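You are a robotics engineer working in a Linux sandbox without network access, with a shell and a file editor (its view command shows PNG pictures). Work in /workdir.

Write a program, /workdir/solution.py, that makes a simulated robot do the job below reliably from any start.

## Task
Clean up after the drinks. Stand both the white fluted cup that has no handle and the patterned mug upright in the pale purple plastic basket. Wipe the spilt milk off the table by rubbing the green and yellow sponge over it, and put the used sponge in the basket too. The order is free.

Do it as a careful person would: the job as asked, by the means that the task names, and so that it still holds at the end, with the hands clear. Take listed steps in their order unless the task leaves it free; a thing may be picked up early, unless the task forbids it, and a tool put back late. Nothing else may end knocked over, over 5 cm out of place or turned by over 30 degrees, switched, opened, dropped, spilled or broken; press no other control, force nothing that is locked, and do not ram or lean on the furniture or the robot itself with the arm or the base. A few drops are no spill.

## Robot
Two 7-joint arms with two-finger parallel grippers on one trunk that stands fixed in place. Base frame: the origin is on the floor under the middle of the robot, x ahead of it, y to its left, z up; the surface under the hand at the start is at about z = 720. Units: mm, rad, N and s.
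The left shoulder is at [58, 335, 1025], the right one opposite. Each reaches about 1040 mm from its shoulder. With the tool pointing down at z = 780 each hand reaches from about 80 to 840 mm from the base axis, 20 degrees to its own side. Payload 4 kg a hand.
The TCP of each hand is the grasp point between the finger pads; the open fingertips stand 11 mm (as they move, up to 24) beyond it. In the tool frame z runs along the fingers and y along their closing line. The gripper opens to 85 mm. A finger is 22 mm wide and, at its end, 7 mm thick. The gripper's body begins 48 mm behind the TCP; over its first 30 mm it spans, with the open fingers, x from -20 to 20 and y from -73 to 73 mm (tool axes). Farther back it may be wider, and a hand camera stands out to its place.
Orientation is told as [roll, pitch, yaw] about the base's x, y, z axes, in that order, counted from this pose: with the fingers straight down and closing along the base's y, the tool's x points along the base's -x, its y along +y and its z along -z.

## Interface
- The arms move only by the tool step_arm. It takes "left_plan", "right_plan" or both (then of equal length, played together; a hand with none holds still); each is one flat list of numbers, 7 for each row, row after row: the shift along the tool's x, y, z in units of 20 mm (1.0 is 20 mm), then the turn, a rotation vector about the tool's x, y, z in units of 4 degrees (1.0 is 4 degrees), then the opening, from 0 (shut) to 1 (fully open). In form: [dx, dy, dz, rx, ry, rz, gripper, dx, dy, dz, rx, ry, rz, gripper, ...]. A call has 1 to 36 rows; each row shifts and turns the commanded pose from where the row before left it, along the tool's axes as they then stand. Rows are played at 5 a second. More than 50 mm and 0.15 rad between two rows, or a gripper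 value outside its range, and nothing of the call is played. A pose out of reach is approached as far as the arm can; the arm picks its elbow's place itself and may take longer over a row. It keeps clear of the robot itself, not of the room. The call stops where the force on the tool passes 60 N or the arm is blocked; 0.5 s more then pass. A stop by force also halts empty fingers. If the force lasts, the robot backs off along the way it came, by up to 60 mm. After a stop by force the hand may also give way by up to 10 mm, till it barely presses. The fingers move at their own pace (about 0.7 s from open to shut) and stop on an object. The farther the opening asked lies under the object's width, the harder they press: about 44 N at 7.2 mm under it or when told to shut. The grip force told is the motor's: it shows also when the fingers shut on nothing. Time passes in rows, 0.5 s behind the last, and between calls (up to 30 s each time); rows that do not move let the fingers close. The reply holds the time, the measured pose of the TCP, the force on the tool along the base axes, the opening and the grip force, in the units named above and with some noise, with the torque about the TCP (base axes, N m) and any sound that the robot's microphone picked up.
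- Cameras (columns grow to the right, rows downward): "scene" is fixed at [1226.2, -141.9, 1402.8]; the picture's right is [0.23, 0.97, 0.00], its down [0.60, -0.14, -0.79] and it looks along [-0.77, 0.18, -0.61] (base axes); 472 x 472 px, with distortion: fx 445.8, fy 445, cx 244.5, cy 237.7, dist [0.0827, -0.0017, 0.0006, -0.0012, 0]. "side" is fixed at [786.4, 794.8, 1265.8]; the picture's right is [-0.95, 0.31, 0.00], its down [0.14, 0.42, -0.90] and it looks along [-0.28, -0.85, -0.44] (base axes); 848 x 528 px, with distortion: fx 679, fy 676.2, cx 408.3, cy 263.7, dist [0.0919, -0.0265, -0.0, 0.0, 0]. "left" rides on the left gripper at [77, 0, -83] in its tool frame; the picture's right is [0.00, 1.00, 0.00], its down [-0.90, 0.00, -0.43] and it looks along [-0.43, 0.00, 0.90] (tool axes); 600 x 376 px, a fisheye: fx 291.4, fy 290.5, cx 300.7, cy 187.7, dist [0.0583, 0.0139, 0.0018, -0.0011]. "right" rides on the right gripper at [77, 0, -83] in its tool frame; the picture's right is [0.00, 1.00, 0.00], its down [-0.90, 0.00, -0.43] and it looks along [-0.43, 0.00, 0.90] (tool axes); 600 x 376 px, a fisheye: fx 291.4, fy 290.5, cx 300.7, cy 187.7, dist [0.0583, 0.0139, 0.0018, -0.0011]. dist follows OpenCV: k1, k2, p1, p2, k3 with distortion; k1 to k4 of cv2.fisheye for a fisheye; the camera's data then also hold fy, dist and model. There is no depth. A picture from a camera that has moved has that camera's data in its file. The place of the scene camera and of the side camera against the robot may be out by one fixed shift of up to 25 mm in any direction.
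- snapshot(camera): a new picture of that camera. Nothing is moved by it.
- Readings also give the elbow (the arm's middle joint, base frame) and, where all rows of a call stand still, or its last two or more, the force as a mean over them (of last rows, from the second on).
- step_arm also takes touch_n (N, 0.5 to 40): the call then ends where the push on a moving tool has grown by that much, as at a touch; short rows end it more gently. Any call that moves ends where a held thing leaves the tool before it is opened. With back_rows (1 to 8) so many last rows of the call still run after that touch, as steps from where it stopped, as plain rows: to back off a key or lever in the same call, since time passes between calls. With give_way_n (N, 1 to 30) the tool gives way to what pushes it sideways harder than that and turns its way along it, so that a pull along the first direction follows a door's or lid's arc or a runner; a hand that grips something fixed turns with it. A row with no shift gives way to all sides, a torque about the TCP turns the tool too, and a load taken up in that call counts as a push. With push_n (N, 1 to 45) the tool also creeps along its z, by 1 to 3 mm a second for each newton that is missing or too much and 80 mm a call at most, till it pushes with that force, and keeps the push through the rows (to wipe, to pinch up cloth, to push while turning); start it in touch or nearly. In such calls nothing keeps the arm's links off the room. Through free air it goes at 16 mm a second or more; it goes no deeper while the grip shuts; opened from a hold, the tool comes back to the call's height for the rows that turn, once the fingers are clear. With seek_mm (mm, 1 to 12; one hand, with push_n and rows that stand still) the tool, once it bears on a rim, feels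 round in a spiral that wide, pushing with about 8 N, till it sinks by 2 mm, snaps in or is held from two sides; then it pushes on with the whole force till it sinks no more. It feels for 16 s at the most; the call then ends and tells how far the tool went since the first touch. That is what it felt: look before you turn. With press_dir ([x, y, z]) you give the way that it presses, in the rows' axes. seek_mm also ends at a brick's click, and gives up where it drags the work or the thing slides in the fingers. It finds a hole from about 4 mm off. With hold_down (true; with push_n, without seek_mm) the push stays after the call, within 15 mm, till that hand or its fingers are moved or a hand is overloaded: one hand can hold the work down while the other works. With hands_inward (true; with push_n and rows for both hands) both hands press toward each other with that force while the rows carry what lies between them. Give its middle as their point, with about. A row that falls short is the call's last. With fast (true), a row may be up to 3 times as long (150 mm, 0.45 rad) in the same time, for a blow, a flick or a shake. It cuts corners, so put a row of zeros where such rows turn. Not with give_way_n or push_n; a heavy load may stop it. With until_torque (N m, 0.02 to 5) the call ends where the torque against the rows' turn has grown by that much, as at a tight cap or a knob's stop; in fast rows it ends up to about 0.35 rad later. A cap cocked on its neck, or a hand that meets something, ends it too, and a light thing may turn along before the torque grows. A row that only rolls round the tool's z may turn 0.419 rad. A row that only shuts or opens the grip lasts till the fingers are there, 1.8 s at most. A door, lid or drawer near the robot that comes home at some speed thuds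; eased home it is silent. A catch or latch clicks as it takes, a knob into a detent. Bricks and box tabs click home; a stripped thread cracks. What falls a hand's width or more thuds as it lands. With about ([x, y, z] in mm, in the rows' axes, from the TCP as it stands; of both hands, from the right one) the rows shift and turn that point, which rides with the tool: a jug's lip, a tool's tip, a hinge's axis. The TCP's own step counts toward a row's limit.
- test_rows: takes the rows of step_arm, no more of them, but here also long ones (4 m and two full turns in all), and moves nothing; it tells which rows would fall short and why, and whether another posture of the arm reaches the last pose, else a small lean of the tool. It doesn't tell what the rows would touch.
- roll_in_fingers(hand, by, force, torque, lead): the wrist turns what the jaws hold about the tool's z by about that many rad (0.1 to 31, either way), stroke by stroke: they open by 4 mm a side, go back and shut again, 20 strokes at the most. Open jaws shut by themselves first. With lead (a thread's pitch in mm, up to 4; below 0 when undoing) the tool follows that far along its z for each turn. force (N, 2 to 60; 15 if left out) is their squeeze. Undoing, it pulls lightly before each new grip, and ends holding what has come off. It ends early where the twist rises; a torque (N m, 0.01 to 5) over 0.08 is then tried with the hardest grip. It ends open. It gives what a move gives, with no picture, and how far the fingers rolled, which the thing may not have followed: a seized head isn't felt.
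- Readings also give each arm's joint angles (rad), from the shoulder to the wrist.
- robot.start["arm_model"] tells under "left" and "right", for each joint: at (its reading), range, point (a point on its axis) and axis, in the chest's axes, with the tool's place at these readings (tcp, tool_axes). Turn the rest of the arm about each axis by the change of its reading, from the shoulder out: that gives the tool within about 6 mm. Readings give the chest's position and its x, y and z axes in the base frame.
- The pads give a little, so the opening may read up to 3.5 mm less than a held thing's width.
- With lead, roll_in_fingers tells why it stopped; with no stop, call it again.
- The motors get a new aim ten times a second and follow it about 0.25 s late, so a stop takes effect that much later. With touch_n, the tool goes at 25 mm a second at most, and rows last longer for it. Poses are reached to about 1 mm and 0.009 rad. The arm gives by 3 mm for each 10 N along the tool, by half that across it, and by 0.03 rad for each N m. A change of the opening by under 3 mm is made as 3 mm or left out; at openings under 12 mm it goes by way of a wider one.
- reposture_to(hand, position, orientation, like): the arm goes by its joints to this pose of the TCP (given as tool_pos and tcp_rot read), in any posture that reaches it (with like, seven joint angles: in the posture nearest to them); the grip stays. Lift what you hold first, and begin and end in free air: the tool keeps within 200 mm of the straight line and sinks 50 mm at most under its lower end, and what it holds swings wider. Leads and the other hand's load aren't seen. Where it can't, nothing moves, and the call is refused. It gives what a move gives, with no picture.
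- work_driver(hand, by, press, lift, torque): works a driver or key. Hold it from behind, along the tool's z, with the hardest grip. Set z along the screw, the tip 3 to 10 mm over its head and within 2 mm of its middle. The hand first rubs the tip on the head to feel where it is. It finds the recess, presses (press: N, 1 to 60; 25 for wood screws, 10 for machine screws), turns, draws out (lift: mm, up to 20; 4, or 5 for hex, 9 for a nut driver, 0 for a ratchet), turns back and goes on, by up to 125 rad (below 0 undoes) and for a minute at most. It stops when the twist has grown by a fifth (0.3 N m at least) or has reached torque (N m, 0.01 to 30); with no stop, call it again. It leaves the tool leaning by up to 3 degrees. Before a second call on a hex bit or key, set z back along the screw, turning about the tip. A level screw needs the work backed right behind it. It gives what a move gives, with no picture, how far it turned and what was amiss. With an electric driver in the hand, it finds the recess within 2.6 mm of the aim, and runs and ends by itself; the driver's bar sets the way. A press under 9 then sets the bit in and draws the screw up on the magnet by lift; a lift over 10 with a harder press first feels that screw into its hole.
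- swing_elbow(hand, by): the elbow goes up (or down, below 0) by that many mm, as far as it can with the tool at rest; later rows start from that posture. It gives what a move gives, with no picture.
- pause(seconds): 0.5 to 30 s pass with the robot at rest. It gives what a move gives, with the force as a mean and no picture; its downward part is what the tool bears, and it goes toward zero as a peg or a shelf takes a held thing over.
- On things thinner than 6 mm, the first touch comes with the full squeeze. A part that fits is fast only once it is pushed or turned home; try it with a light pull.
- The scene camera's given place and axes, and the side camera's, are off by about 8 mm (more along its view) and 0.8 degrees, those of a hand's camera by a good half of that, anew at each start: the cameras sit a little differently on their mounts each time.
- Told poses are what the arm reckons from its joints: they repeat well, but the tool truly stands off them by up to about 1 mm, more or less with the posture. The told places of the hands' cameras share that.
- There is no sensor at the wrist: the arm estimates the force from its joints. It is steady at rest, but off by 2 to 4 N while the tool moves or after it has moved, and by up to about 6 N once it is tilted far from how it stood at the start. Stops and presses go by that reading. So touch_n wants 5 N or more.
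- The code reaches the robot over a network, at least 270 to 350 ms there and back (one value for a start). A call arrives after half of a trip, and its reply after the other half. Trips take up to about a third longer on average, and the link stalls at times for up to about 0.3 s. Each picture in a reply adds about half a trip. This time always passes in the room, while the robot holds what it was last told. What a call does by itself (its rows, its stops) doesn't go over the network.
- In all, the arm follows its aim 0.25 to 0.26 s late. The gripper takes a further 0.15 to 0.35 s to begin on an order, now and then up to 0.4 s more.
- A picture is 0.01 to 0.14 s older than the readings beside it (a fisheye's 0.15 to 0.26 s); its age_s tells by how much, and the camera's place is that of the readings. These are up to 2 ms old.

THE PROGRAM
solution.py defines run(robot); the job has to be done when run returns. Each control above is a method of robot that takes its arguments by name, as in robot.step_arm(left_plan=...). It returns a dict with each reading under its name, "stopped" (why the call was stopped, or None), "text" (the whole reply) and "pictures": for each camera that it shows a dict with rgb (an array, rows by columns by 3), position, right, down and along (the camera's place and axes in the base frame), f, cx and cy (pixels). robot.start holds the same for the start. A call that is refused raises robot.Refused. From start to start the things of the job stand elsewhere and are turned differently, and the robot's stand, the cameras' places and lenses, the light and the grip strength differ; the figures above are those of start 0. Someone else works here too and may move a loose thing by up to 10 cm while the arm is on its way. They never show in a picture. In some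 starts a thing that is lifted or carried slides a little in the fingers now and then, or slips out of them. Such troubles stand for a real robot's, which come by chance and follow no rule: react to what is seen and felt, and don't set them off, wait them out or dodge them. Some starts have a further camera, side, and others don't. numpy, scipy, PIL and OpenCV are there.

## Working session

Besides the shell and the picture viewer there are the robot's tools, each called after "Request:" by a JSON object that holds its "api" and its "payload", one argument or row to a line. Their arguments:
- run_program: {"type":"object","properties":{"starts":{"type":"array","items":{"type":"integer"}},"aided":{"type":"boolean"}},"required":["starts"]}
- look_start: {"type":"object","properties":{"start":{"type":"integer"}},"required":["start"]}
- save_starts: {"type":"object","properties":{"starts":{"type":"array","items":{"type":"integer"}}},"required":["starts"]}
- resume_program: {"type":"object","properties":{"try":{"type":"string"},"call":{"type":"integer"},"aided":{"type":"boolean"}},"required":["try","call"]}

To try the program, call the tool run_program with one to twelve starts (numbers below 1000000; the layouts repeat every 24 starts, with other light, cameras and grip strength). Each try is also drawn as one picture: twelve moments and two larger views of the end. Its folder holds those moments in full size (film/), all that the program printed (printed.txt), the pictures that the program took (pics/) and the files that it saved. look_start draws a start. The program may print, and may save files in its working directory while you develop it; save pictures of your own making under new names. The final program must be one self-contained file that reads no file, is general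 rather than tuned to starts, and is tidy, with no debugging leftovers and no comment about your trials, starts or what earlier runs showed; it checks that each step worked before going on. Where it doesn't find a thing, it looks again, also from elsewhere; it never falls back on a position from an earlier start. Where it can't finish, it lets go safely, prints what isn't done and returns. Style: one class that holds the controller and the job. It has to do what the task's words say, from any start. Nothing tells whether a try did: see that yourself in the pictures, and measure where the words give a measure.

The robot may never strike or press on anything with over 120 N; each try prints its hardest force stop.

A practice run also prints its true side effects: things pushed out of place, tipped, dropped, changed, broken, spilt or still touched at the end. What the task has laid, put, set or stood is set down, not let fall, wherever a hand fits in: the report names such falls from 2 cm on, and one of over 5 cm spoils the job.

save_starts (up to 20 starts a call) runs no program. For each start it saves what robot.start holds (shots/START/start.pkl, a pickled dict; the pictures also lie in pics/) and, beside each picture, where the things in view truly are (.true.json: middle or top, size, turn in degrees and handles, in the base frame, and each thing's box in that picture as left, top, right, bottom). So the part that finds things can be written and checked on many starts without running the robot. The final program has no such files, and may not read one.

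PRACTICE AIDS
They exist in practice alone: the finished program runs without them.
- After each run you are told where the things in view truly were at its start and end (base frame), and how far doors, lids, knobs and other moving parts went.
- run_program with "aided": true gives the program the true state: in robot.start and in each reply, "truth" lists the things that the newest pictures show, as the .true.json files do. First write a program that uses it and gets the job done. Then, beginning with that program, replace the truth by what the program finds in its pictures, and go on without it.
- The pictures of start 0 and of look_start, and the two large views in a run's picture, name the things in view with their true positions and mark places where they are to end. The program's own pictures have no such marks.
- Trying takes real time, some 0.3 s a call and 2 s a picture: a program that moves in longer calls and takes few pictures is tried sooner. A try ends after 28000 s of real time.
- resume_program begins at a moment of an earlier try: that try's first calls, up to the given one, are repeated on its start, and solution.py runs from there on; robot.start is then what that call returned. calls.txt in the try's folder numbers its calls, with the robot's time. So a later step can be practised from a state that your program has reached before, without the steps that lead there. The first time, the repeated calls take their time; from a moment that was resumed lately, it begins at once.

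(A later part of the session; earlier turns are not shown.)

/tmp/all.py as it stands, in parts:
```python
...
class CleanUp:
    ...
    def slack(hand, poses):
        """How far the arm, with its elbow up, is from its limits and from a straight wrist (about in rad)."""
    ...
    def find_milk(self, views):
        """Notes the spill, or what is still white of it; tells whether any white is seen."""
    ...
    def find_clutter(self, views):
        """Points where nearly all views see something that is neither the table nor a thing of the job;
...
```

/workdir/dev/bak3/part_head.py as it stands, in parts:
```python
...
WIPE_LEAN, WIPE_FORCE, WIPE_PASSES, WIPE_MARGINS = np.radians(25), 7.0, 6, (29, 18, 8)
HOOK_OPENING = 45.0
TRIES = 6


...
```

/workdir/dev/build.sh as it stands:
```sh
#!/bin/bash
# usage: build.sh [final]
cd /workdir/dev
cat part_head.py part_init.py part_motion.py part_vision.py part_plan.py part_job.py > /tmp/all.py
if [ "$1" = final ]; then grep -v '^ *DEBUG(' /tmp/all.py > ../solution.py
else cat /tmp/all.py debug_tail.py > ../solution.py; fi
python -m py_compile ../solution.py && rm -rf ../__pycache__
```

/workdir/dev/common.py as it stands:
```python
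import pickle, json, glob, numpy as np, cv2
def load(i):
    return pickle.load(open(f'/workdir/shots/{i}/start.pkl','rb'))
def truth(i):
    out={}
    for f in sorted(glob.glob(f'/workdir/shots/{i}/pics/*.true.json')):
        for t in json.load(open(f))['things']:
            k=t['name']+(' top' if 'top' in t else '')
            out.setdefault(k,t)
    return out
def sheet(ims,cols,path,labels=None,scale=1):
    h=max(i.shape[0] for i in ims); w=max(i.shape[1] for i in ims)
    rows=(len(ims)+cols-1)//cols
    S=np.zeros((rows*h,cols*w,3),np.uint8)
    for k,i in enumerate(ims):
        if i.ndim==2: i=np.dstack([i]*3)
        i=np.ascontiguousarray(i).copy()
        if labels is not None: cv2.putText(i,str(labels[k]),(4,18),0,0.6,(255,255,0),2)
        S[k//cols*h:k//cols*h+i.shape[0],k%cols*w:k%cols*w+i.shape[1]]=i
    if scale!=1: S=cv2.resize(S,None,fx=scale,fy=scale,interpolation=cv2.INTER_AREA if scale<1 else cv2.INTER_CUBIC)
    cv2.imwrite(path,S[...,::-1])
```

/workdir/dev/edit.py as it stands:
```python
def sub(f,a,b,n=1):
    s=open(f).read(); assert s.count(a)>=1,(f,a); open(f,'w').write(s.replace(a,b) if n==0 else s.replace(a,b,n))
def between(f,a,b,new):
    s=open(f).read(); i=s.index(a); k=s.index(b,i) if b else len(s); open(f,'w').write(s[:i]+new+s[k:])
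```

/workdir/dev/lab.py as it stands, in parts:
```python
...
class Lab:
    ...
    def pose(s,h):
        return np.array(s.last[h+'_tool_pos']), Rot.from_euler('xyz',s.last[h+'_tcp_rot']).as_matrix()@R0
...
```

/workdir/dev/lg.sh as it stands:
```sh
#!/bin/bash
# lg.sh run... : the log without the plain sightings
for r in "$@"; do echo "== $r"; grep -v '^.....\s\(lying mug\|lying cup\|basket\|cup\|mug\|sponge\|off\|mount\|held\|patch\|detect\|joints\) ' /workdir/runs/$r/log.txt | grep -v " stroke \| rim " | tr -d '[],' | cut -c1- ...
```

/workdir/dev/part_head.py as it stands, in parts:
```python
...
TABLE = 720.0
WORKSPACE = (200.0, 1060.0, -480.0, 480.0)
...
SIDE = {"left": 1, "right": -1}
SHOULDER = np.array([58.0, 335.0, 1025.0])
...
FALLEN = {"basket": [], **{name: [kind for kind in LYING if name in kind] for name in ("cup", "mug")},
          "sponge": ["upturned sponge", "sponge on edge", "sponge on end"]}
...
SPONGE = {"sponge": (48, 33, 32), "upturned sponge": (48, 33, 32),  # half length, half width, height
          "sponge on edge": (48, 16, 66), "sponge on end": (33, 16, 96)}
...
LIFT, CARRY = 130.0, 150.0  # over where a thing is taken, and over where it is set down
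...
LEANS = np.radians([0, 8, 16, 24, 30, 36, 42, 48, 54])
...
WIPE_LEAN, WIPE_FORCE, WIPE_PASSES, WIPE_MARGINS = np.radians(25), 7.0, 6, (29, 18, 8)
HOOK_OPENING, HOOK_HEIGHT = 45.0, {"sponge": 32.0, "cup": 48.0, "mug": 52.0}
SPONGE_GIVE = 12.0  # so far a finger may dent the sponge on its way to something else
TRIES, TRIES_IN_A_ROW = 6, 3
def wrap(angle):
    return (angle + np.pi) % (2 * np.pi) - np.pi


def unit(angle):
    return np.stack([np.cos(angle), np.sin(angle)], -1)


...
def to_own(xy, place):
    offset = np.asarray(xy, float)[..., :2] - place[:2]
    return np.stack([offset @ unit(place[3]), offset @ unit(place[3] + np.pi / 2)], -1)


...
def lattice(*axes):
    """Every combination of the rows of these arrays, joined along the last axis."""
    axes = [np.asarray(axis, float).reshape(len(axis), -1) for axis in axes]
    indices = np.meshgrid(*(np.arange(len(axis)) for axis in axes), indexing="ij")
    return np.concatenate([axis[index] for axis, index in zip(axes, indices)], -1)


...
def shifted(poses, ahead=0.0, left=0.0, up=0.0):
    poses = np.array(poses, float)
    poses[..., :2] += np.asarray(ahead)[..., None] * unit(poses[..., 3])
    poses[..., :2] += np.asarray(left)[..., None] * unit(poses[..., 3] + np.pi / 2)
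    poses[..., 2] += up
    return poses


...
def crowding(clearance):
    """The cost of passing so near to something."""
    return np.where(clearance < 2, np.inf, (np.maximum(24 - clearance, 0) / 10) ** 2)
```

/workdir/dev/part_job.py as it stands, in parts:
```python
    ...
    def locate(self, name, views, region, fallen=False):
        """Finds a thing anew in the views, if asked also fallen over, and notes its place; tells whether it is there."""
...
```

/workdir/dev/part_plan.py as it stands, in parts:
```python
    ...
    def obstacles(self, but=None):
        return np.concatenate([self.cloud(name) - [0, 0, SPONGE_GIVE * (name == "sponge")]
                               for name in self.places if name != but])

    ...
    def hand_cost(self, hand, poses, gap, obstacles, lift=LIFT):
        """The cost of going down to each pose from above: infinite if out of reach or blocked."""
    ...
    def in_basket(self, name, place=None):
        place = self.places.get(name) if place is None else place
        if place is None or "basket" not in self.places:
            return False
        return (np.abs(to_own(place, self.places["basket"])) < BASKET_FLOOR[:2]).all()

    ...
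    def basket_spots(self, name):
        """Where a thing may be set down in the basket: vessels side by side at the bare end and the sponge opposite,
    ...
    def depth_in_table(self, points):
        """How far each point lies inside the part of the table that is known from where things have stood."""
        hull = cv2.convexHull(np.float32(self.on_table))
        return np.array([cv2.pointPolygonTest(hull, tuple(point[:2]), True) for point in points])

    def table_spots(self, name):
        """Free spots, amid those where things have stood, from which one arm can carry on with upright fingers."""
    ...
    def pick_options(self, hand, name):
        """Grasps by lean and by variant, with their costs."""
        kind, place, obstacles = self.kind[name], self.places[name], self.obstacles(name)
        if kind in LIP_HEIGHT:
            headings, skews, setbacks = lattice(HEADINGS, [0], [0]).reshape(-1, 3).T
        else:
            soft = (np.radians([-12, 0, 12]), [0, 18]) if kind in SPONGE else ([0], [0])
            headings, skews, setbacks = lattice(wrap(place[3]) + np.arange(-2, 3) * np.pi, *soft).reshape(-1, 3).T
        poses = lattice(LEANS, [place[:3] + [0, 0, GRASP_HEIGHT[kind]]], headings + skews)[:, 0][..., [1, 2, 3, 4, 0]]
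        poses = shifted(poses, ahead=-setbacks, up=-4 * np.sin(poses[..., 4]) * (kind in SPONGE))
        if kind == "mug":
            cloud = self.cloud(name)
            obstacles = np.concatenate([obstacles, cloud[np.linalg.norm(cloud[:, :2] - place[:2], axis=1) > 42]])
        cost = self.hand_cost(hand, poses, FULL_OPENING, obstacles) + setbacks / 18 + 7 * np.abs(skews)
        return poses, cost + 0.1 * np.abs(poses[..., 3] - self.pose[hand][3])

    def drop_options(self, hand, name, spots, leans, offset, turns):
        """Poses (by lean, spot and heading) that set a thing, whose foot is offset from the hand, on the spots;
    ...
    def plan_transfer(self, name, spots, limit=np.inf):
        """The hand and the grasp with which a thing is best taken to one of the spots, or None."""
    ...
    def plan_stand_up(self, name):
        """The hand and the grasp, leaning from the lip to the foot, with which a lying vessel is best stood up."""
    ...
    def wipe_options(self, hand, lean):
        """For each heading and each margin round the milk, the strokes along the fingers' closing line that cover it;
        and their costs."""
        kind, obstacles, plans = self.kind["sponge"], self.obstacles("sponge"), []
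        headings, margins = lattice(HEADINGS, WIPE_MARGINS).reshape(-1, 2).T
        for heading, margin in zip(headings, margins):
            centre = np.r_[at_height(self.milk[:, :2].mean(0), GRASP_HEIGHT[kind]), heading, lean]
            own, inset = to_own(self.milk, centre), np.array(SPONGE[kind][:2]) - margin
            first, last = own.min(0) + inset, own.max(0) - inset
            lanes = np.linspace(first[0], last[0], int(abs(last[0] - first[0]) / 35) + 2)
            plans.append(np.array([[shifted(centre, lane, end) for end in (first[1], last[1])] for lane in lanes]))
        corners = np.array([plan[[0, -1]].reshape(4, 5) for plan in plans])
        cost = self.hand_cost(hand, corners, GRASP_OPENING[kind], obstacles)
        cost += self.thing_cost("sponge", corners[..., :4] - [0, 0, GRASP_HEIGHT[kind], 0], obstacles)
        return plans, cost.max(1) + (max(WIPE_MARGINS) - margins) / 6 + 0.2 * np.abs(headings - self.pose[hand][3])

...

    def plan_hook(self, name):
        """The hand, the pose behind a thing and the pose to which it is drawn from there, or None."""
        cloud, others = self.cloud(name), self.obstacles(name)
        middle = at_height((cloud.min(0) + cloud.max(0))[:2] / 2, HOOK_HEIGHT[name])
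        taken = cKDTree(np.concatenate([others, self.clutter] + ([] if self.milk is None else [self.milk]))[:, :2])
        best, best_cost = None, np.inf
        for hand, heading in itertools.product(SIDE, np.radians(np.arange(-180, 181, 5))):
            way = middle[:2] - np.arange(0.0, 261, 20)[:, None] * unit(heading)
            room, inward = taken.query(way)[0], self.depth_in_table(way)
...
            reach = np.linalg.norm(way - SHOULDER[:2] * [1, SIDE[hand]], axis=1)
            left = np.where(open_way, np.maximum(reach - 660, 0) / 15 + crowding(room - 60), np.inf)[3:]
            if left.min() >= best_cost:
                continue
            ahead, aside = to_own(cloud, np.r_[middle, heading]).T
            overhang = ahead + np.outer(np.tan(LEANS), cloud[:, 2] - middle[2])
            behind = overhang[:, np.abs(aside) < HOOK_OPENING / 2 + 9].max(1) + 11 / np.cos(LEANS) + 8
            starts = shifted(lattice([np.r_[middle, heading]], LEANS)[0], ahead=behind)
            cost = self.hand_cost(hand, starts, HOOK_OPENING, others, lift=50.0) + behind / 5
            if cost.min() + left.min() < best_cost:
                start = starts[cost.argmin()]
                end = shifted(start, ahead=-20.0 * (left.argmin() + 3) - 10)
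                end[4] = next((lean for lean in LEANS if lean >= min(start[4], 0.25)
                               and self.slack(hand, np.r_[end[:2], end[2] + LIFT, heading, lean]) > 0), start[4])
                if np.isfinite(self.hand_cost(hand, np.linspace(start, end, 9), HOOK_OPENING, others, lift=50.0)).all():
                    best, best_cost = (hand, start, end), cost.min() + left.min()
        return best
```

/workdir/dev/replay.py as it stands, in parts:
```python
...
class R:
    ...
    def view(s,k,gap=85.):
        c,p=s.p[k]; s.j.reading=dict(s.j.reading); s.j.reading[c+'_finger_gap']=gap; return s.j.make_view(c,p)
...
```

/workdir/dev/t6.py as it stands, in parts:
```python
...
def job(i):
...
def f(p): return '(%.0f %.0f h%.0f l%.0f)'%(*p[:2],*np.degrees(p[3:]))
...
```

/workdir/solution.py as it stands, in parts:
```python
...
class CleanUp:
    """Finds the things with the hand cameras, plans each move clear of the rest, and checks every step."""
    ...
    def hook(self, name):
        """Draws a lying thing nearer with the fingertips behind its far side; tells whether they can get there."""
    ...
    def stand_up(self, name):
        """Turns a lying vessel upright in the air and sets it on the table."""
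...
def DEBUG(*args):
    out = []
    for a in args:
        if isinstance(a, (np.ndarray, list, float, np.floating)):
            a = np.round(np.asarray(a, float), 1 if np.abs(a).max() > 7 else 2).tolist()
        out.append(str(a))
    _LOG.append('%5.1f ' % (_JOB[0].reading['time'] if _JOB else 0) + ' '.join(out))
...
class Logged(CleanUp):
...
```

```bash
cd /workdir/dev; python - <<'E'
from edit import *
def one(f,a,b):
    assert open(f).read().count(a)==1,(f,a,open(f).read().count(a)); sub(f,a,b)
one('part_head.py','HOOK_OPENING, HOOK_HEIGHT = 45.0, {"sponge": 32.0, "cup": 48.0, "mug": 52.0}\n',
 'HOOK_OPENING = 45.0\nHOOK_HEIGHTS = {"sponge": np.full(len(LEANS), 32.0), "cup": 45 + 34 * np.sin(LEANS), "mug": 50 + 37 * np.sin(LEANS)}\n')
between('part_plan.py','    def plan_hook(',None,'''    def plan_hook(self, name):
        """The hand, the pose behind a lying thing and the pose to which it is drawn from there, or None."""
        cloud, others, heights = self.cloud(name), self.obstacles(name), TABLE + HOOK_HEIGHTS[name]
        middle = (cloud.min(0) + cloud.max(0))[:2] / 2
        taken = cKDTree(np.concatenate([others, self.clutter] + ([] if self.milk is None else [self.milk]))[:, :2])
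        best, best_cost = None, np.inf
        for hand, heading in itertools.product(SIDE, np.radians(np.arange(-180, 181, 5))):
            way = middle - np.arange(0.0, 261, 20)[:, None] * unit(heading)
            room, inward = taken.query(way)[0], self.depth_in_table(way)
            supported = (inward > min(-40, inward[0] - 3)) | self.in_basket(name)
            open_way = np.minimum.accumulate((room > min(62, room[0] - 3)) & supported)
            reach = np.linalg.norm(way - SHOULDER[:2] * [1, SIDE[hand]], axis=1)
            left = np.where(open_way, np.maximum(reach - 660, 0) / 15 + crowding(room - 60), np.inf)[3:]
            if left.min() >= best_cost:
                continue
            ahead, aside = to_own(cloud, np.r_[middle, 0, heading]).T
            overhang = ahead + np.tan(LEANS)[:, None] * (cloud[:, 2] - heights[:, None])
            behind = overhang[:, np.abs(aside) < HOOK_OPENING / 2 + 9].max(1) + 11 / np.cos(LEANS) + 8
            starts = shifted([[*middle, height, heading, lean] for height, lean in zip(heights, LEANS)], ahead=behind)
            cost = self.hand_cost(hand, starts, HOOK_OPENING, others, lift=50.0) + behind / 5
            if cost.min() + left.min() >= best_cost:
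                continue
            first = cost.argmin()
            ends = shifted(starts, ahead=behind[first] - behind - 20.0 * (left.argmin() + 3) - 10)[min(first, 2):first + 1]
            end = next((end for end in ends if self.slack(hand, shifted(end, up=LIFT)) > 0), ends[-1])
            if np.isfinite(self.hand_cost(hand, np.linspace(starts[first], end, 9), HOOK_OPENING, others, lift=50.0)).all():
                best, best_cost = (hand, starts[first], end), cost.min() + left.min()
        return best

''')
one('part_plan.py','''            soft = (np.radians([-12, 0, 12]), [0, 18]) if kind in SPONGE else ([0], [0])
            headings, skews, setbacks = lattice(wrap(place[3]) + np.arange(-2, 3) * np.pi, *soft).reshape(-1, 3).T
''','''            variants = np.radians([-12, 0, 12]), [0, 18] if kind in SPONGE else [0]
            headings, skews, setbacks = lattice(wrap(place[3]) + np.arange(-2, 3) * np.pi, *variants).reshape(-1, 3).T
''')
E
./build.sh; python t6.py 2 7 11 18 | sed 's/cup.*\(HOOK\|FETCH\)/\1/';  (python t33.py 0 1 > /tmp/o1.txt & python t33.py 2 3 > /tmp/o2.txt; wait); cat /tmp/o1.txt /tmp/o2.txt
python - <<'E'
from t6 import *
j,T=job(16); j.__dict__.update(pickle.load(open('s64.pkl','rb')))
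print(j.plan_stand_up('mug'),j.plan_transfer('mug',j.table_spots('mug')),j.plan_hook('mug'),j.plan_hook('sponge'),sep='\n')
E
```

```text
2 HOOK l(912 194 h-15 l30)(748 238 h-15 l16) sp l(696 252 h-106 l8)(494 -170 h-110 l8) c0.1 2s
7 HOOK l(958 242 h-5 l42)(749 260 h-5 l16) sp l(693 265 h-96 l8)(351 -112 h-100 l8) c0.1 2s
11 HOOK l(925 145 h-20 l36)(746 210 h-20 l16) sp l(690 230 h61 l0)(371 -156 h60 l0) c0.0 1s
18 HOOK l(893 344 h5 l24)(763 333 h5 l16) sp l(706 328 h-92 l0)(374 5 h-90 l0) c0.0 2s
0 15 mug blocked basket 5 [ 569.8 -136.9] r549 rel yaw 83
1 2 mug blocked basket 4 [ 647.4 -239. ] r597 rel yaw -104
1 15 mug blocked basket 33 [594.6 -98.4] r586 rel yaw 79
1 18 mug reach 377 [ 934.5 -181.6] r890 rel yaw -86
[(('cup', 'direct'), 40), (('cup', 'relay'), 8), (('mug', 'blocked basket'), 3), (('mug', 'direct'), 24), (('mug', 'nudge'), 1), (('mug', 'reach'), 1), (('mug', 'relay'), 19)]
2 6 mug blocked basket 22 [ 592.3 -302.4] r535 rel yaw -126
3 2 mug blocked basket 5 [ 644.2 -212.7] r599 rel yaw 169
3 18 mug reach 306 [957.1 -40.5] r946 rel yaw 110
[(('cup', 'direct'), 36), (('cup', 'relay'), 12), (('mug', 'blocked basket'), 2), (('mug', 'direct'), 27), (('mug', 'nudge'), 3), (('mug', 'reach'), 1), (('mug', 'relay'), 15)]
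None
('left', array([901.8, 162.6, 762. ,  -0.6,   0.6]))
('left', array([952.9, 156.7, 794.8,  -0.2,   0.7]), array([746.1, 193.2, 780.2,  -0.2,   0.3]))
None
```

```bash
cd /workdir/dev; cat > t34.py <<'E'
from replay import *
from t6 import f
GL={64:(380,400),66:(380,400),67:(380,400),68:(330,450),70:(380,450),72:(330,450),73:(380,400),74:(330,450),75:(380,400),65:(870,-400),69:(920,-350),71:(820,-350)}
for s in map(int,sys.argv[1:]):
    r=R(f'029_start{s}'); j=r.j
    for name in FALLEN: j.locate(name,r.survey,WORKSPACE,True); j.on_table+= [j.places[name][:2]] if name!='basket' else []
    j.find_milk(r.survey); j.on_table+=list(j.milk[::20,:2]); t0=time.time(); j.clutter=j.find_clutter(r.survey); dt=time.time()-t0
    def gl():
        c=j.clutter; g=c[np.linalg.norm(c[:,:2]-GL[s],axis=1)<60]; return len(c),len(g),g[:,2].max()-720 if len(g) else None
    a=gl(); extra=''
    if s==68:
        j.places['cup'][:2]=420,384; j.active='left'; j.pose['left']=np.array([446,324,821,-1.92,.14])
        extra=f(j.plan_transfer('cup',j.basket_spots('cup'),9.)[1])
    if s==65:
        pl=dict(j.places); del j.places['cup'],j.places['mug']
        for h in SIDE:
            for l in LEANS[:4]: extra+='\n%s %.2f %s pick %.1f stow %.1f'%(h,l,j.wipe_options(h,l)[1].reshape(-1,3).min(0),j.pick_options(h,'sponge')[1][list(LEANS).index(l)].min(),j.drop_options(h,'sponge',j.basket_spots('sponge'),[l],[0,0,-32],[0])[1].min())
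        j.places=pl
    last=[r.view(k) for k in r.keys[-6:]]
    for name in FALLEN: j.locate(name,last,WORKSPACE)
    j.clutter=j.find_clutter(last); print(s,a,gl(),'%.1fs'%dt,extra,flush=True)
E
(python t34.py 64 66 67 68 70 72 > /tmp/o1.txt & python t34.py 73 74 75 65 69 71 > /tmp/o2.txt; wait); cat /tmp/o1.txt /tmp/o2.txt
```

```text
64 (1011, 152, np.float64(35.0)) (867, 123, np.float64(35.0)) 0.2s 
66 (521, 56, np.float64(85.0)) (1117, 188, np.float64(85.0)) 0.2s 
67 (1035, 249, np.float64(55.0)) (1576, 286, np.float64(45.0)) 0.2s 
68 (1042, 238, np.float64(55.0)) (977, 216, np.float64(55.0)) 0.2s (420 384 h-20 l0)
70 (1087, 300, np.float64(55.0)) (1537, 274, np.float64(55.0)) 0.2s 
72 (525, 92, np.float64(45.0)) (485, 87, np.float64(45.0)) 0.2s 
73 (276, 0, None) (712, 59, np.float64(25.0)) 0.2s 
74 (671, 319, np.float64(55.0)) (609, 308, np.float64(55.0)) 0.2s 
75 (406, 239, np.float64(55.0)) (1010, 209, np.float64(35.0)) 0.3s 
65 (1205, 148, np.float64(45.0)) (959, 86, np.float64(45.0)) 0.2s 
left 0.00 [inf inf inf] pick 0.0 stow 0.0
left 0.14 [inf inf 8.1] pick 0.1 stow 0.1
left 0.28 [inf 6.7 6.3] pick 0.4 stow 0.3
left 0.42 [inf inf 5.8] pick 0.7 stow 0.7
right 0.00 [1.6 2.8 4.3] pick 1.0 stow inf
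right 0.14 [1.4 3.7 3.8] pick inf stow 1.6
right 0.28 [0.9 2.6 4. ] pick inf stow 0.3
right 0.42 [1.3 2.9 4.4] pick inf stow 0.7
69 (1277, 256, np.float64(55.0)) (1229, 267, np.float64(55.0)) 0.2s 
71 (1030, 209, np.float64(45.0)) (545, 179, np.float64(45.0)) 0.2s 
```

```bash
cd /workdir/dev; sed -i 's|(max(WIPE_MARGINS) - margins) / 6|(max(WIPE_MARGINS) - margins) / 4|' part_plan.py; grep -c "margins) / 4" part_plan.py; ./build.sh; python t6.py > /tmp/t6_new2.txt; diff <(sed 's/ [0-9]*s$//' /tmp/t6_new.txt) <(sed 's/ [0-9]*s$//' /tmp/t6_new2.txt) | cut -c1-260
```

```text
1
```

Request:
{"api": "resume_program", "payload": {
  "try": "029_start64",
  "call": 64
}}

```text
start 64: the program ran to its end; ended at 473 s after 116 calls; force stops 0; side effects: none; picture: runs/030_start64/film.png
truly, at the start (base frame, mm): white fluted cup middle [699.0, 254.0, 757.0], turned 11.0 degrees; plastic basket top [369.0, -71.0, 723.0], turned -12.0 degrees; patterned mug middle [836.0, 214.0, 763.0], turned 6.0 degrees; sponge middle [897.0, 73.0, 736.0]; plastic basket middle [369.0, -71.0, 771.0], turned -12.0 degrees; drinking glass middle [380.0, 400.0, 772.0], turned 90.0 degrees; tiny off-white bottle cap middle [615.0, 350.0, 764.0], turned 90.0 degrees; zip bag middle [400.0, -30.0, 726.0], its own corners [[329.0, 62.0, 728.0], [299.0, -87.0, 726.0], [466.0, -121.0, 724.0], [496.0, 28.0, 725.0]], 100% lying open; large paper tissue middle [371.0, -47.0, 725.0], its own corners [[320.0, 6.0, 727.0], [305.0, -80.0, 726.0], [422.0, -100.0, 725.0], [436.0, -14.0, 724.0]], 100% lying open; small paper tissue middle [372.0, -3.0, 724.0], its own corners [[334.0, 36.0, 725.0], [325.0, -29.0, 724.0], [409.0, -41.0, 724.0], [419.0, 23.0, 724.0]],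 100% lying open; tiny off-white bottle middle [615.0, 350.0, 744.0], turned 90.0 degrees; small pink-lidded box lid middle [440.0, 570.0, 761.0], turned 62.0 degrees; steel stapler middle [714.0, 376.0, 729.0], turned 65.0 degrees; small pink-lidded box middle [440.0, 570.0, 741.0], turned 62.0 degrees; steel stapler arm middle [728.0, 369.0, 728.0], turned to -0.0 degrees (shut 0.0, open 13.0)
truly, at the end (base frame, mm): white fluted cup middle [308.0, -130.0, 760.0], turned -36.0 degrees; plastic basket top [369.0, -71.0, 723.0], turned -12.0 degrees; patterned mug middle [415.0, -135.0, 766.0], turned 57.0 degrees; sponge middle [358.0, -10.0, 743.0]; plastic basket middle [369.0, -71.0, 771.0], turned -12.0 degrees; small pink-lidded box lid middle [440.0, 570.0, 761.0], turned 62.0 degrees; small pink-lidded box middle [440.0, 570.0, 741.0], turned 62.0 degrees; drinking glass middle [380.0, 400.0, 772.0], turned 90.0 degrees; small blue stapler arm middle [445.0, 710.0, 741.0], turned to -0.0 degrees (shut 0.0, open 13.0); black mesh pen cup middle [335.0, 710.0, 769.0], turned 90.0 degrees; small blue stapler middle [445.0, 710.0, 730.0], turned 125.0 degrees; small purple bottle cap middle [705.0, 640.0, 786.0], turned 90.0 degrees; tiny off-white bottle cap middle [615.0, 350.0, 764.0], turned 90.0 degrees; small purple bottle middle [705.0, 640.0, 755.0], turned 90.0 degrees; steel kettle middle [630.0, 822.0, 831.0], turned 90.0 degrees; tiny off-white bottle middle [615.0, 350.0, 744.0], turned 90.0 degrees
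truly, parts that move: steel stapler arm turns from 0 (shut) to 13 (open) degrees: -0 at the start, -0 to -0 on the way, -0 at the end; small blue stapler arm turns from 0 (shut) to 13 (open) degrees: -0 at the start, -0 to -0 on the way, -0 at the end; kettle lid turns from 0 (shut) to 85 (open) degrees: -0 at the start, -0 to -0 on the way, -0 at the end
Done.
```

```bash
cd /workdir/dev; ./lg.sh 030_start64 | head -16; ./build.sh; cat >> ../solution.py <<'E'
SKIP_WIPE = True
_first = []
def _stand_up(self, name):
    if not _first:
        _first.append(1); DEBUG('forced hook', self.hook(name)); return
    return CleanUp.stand_up(self, name)
Logged.stand_up = _stand_up
E
```

```text
== 030_start64
168.8 survey 602.3 102.1 720.5 1467
168.8 pick mug lying at 0 degrees left 901.9 162.6 762.0 -31.4 36.0
202.9 gripped 73.7 22.8
205.1 drop mug left 710.0 120.0 762.0 -100.0 36.0
215.7 touch 1.89 73.7 0.6 1.3 2.3
219.1 pick mug lying at 0 degrees right 712.4 119.5 762.0 -96.8 -45.0
239.7 gripped 76.3 23.2
241.8 drop mug right 710.0 60.0 779.0 -30.0 45.0
254.9 touch 2.26 73.7 0.0 1.7 -1.4
258.3 pick mug left 719.6 54.6 779.0 0.0 8.0
277.0 gripped 75.1 22.9
279.0 drop mug left 405.6 -149.6 782.0 30.0 8.0
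289.5 touch 9.7 71.3 0.8 0.4 -1.5
293.2 pick sponge left 896.4 70.6 749.6 -30.9 36.0
310.2 gripped 29.6 10.2
```

Request:
{"api": "resume_program", "payload": {
  "try": "029_start64",
  "call": 64
}}

```text
start 64: the program ran to its end; ended at 276 s after 48 calls; force stops 0; side effects: sponge was laid on the spill, not wiped over it; picture: runs/031_start64/film.png
truly, at the start (base frame, mm): white fluted cup middle [699.0, 254.0, 757.0], turned 11.0 degrees; plastic basket top [369.0, -71.0, 723.0], turned -12.0 degrees; patterned mug middle [836.0, 214.0, 763.0], turned 6.0 degrees; sponge middle [897.0, 73.0, 736.0]; plastic basket middle [369.0, -71.0, 771.0], turned -12.0 degrees; drinking glass middle [380.0, 400.0, 772.0], turned 90.0 degrees; tiny off-white bottle cap middle [615.0, 350.0, 764.0], turned 90.0 degrees; zip bag middle [400.0, -30.0, 726.0], its own corners [[329.0, 62.0, 728.0], [299.0, -87.0, 726.0], [466.0, -121.0, 724.0], [496.0, 28.0, 725.0]], 100% lying open; large paper tissue middle [371.0, -47.0, 725.0], its own corners [[320.0, 6.0, 727.0], [305.0, -80.0, 726.0], [422.0, -100.0, 725.0], [436.0, -14.0, 724.0]], 100% lying open; small paper tissue middle [372.0, -3.0, 724.0], its own corners [[334.0, 36.0, 725.0], [325.0, -29.0, 724.0], [409.0, -41.0, 724.0], [419.0, 23.0, 724.0]], 100% lying open; tiny off-white bottle middle [615.0, 350.0, 744.0], turned 90.0 degrees; small pink-lidded box lid middle [440.0, 570.0, 761.0], turned 62.0 degrees; steel stapler middle [714.0, 376.0, 729.0], turned 65.0 degrees; small pink-lidded box middle [440.0, 570.0, 741.0], turned 62.0 degrees; steel stapler arm middle [728.0, 369.0, 728.0], turned to -0.0 degrees (shut 0.0, open 13.0)
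truly, at the end (base frame, mm): white fluted cup middle [308.0, -130.0, 760.0], turned -36.0 degrees; plastic basket top [369.0, -71.0, 723.0], turned -12.0 degrees; patterned mug middle [400.0, -133.0, 766.0], turned 108.0 degrees; sponge middle [897.0, 72.0, 736.0]; plastic basket middle [369.0, -71.0, 771.0], turned -12.0 degrees; large paper tissue middle [371.0, -47.0, 725.0], its own corners [[320.0, 6.0, 727.0], [305.0, -80.0, 726.0], [422.0, -100.0, 725.0], [436.0, -14.0, 724.0]], 100% lying open; zip bag middle [400.0, -30.0, 726.0], its own corners [[329.0, 62.0, 727.0], [299.0, -87.0, 726.0], [466.0, -121.0, 724.0], [496.0, 28.0, 725.0]], 100% lying open; small paper tissue middle [372.0, -3.0, 724.0], its own corners [[334.0, 36.0, 725.0], [324.0, -29.0, 724.0], [409.0, -41.0, 724.0], [419.0, 23.0, 724.0]], 100% lying open
truly, parts that move: steel stapler arm turns from 0 (shut) to 13 (open) degrees: -0 at the start, -0 to -0 on the way, -0 at the end
```

```bash
cd /workdir/dev; ./lg.sh 031_start64; grep -n "step_arm" ../runs/028_start59/calls.txt | sed -n 8,14p
```

```text
== 031_start64
169.0 survey 601.8 102.5 720.5 1900
169.0 hook mug left 953.2 162.7 794.8 -5.0 42.0 763.9 179.3 780.2 -5.0 16.0
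210.7 forced hook True
210.7 pick mug lying at 14 degrees left 733.4 180.6 769.3 -56.9 5.0
225.2 gripped 74.8 22.6
227.3 drop mug left 770.0 150.0 779.0 50.0 81.0
240.3 touch 7.8 73.7 -0.2 -1.6 2.5
243.6 pick mug left 771.2 150.3 779.0 -40.0 16.0
258.5 gripped 74.8 22.6
260.5 drop mug left 405.3 -149.5 782.0 -40.0 16.0
272.1 touch 0.51 74.8 0.5 -0.6 -0.6
16:16 33.3 s step_arm
17:17 35.4 s step_arm
18:18 37.2 s step_arm
19:19 38.7 s step_arm
20:20 44.8 s step_arm
23:23 49.6 s step_arm
26:26 53.4 s step_arm
```

Request:
{"api": "resume_program", "payload": {
  "try": "028_start59",
  "call": 19
}}

```text
start 59: the program ran to its end; ended at 203 s after 66 calls; force stops 0; side effects: sponge was laid on the spill, not wiped over it; picture: runs/032_start59/film.png
truly, at the start (base frame, mm): white fluted cup middle [478.0, 247.0, 757.0], turned 34.0 degrees; plastic basket top [383.0, -102.0, 723.0], turned 167.0 degrees; patterned mug middle [698.0, -163.0, 763.0], turned 112.0 degrees; sponge middle [869.0, 165.0, 736.0]; plastic basket middle [383.0, -102.0, 771.0], turned 167.0 degrees; tiny off-white bottle cap middle [615.0, 400.0, 764.0], turned 90.0 degrees; tiny off-white bottle middle [615.0, 400.0, 744.0], turned 90.0 degrees; drinking glass middle [380.0, 450.0, 772.0], turned 90.0 degrees; small paper tissue middle [379.0, -171.0, 724.0], its own corners [[416.0, -210.0, 725.0], [427.0, -146.0, 724.0], [342.0, -132.0, 724.0], [331.0, -196.0, 724.0]], 100% lying open; large paper tissue middle [381.0, -127.0, 725.0], its own corners [[430.0, -181.0, 727.0], [447.0, -96.0, 726.0], [331.0, -73.0, 725.0], [315.0, -158.0, 724.0]], 100% lying open; zip bag middle [351.0, -144.0, 726.0], its own corners [[420.0, -237.0, 727.0], [453.0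, -89.0, 726.0], [286.0, -52.0, 724.0], [254.0, -200.0, 725.0]], 100% lying open; steel stapler middle [714.0, 426.0, 729.0], turned 65.0 degrees; steel stapler arm middle [728.0, 419.0, 728.0], turned to -0.0 degrees (shut 0.0, open 13.0)
truly, at the end (base frame, mm): white fluted cup middle [448.0, -44.0, 760.0], turned 72.0 degrees; plastic basket top [383.0, -102.0, 723.0], turned 167.0 degrees; patterned mug middle [363.0, -15.0, 766.0], turned 46.0 degrees; sponge middle [869.0, 165.0, 736.0]; plastic basket middle [383.0, -102.0, 771.0], turned 167.0 degrees; large paper tissue middle [381.0, -127.0, 725.0], its own corners [[430.0, -181.0, 727.0], [447.0, -96.0, 726.0], [331.0, -73.0, 725.0], [315.0, -158.0, 724.0]], 100% lying open; zip bag middle [351.0, -144.0, 726.0], its own corners [[420.0, -237.0, 727.0], [453.0, -89.0, 726.0], [286.0, -52.0, 724.0], [254.0, -200.0, 725.0]], 100% lying open; small paper tissue middle [379.0, -171.0, 724.0], its own corners [[416.0, -210.0, 725.0], [427.0, -146.0, 724.0], [342.0, -132.0, 724.0], [331.0, -196.0, 724.0]], 100% lying open; small pink-lidded box lid middle [440.0, 620.0, 761.0], turned 62.0 degrees; drinking glass middle [380.0, 450.0, 772.0], turned 90.0 degrees; small pink-lidded box middle [440.0, 620.0, 741.0], turned 62.0 degrees; tiny off-white bottle cap middle [615.0, 400.0, 764.0], turned 90.0 degrees; black mesh pen cup middle [335.0, 760.0, 769.0], turned 90.0 degrees; tiny off-white bottle middle [615.0, 400.0, 744.0], turned 90.0 degrees; steel stapler middle [714.0, 426.0, 729.0], turned 65.0 degrees; steel stapler arm middle [728.0, 419.0, 728.0], turned to -0.0 degrees (shut 0.0, open 13.0)
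truly, parts that move: steel stapler arm turns from 0 (shut) to 13 (open) degrees: -0 at the start, -0 to -0 on the way, -0 at the end; table cutlery drawer slides from 0 (shut) to 280 (open) mm: 0 at the start, 0 to 0 on the way, 0 at the end
```

```bash
cd /workdir/dev; ./lg.sh 032_start59; ./build.sh final; cd ..; awk 'length>125' solution.py | wc -l; python - <<'E'
import ast,re,collections
src=open('solution.py').read(); t=ast.parse(src)
names=collections.Counter(re.findall(r'[A-Za-z_]\w*',src))
print('defs once:',[n.name for n in ast.walk(t) if isinstance(n,(ast.FunctionDef,ast.ClassDef)) and names[n.name]<2])
for f in ast.walk(t):
    if isinstance(f,ast.FunctionDef):
        st={n.id for n in ast.walk(f) if isinstance(n,ast.Name) and isinstance(n.ctx,ast.Store)}|{a.arg for a in f.args.args}
        ld={n.id for n in ast.walk(f) if isinstance(n,ast.Name) and isinstance(n.ctx,ast.Load)}
        u=st-ld-{'_','self'}
        if u: print(f.name,u)
print([n.id for s in t.body if isinstance(s,ast.Assign) for n in ast.walk(s) if isinstance(n,ast.Name) and isinstance(n.ctx,ast.Store) and names[n.id]<2])
print(re.findall(r'DEBUG|open\(|truth|pickle',src))
E
cp solution.py dev/final_v2.py; mkdir -p dev/bak4; cp dev/part_*.py dev/bak4/; md5sum solution.py
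```

```text
== 032_start59
 58.3 survey 602.6 151.8 720.5 809
 58.3 hook cup left 505.0 242.2 765.0 -155.0 0.0 568.5 271.8 765.0 -155.0 0.0
 97.7 forced hook True
 97.7 pick cup lying at 0 degrees left 617.5 291.9 759.7 9.0 -25.0
115.6 gripped 71.3 32.0
117.8 drop cup left 710.0 210.0 769.0 60.0 65.0
129.7 touch 5.93 69.9 -0.8 -2.2 0.4
133.3 pick cup left 710.7 208.6 769.0 20.0 8.0
147.1 gripped 70.8 31.9
149.2 drop cup left 449.6 -45.4 772.0 20.0 8.0
160.4 touch 1.83 69.9 -0.2 0.7 0.7
164.4 pick mug right 704.8 -178.4 779.0 90.0 0.0
183.1 gripped 74.8 32.1
185.2 drop mug right 350.2 -22.5 782.0 20.0 0.0
198.9 touch 24.4 69.7 1.7 -1.1 -3.3
0
defs once: ['__init__']
[]
[]
10d4493041c2aa328369250337063311  solution.py
```

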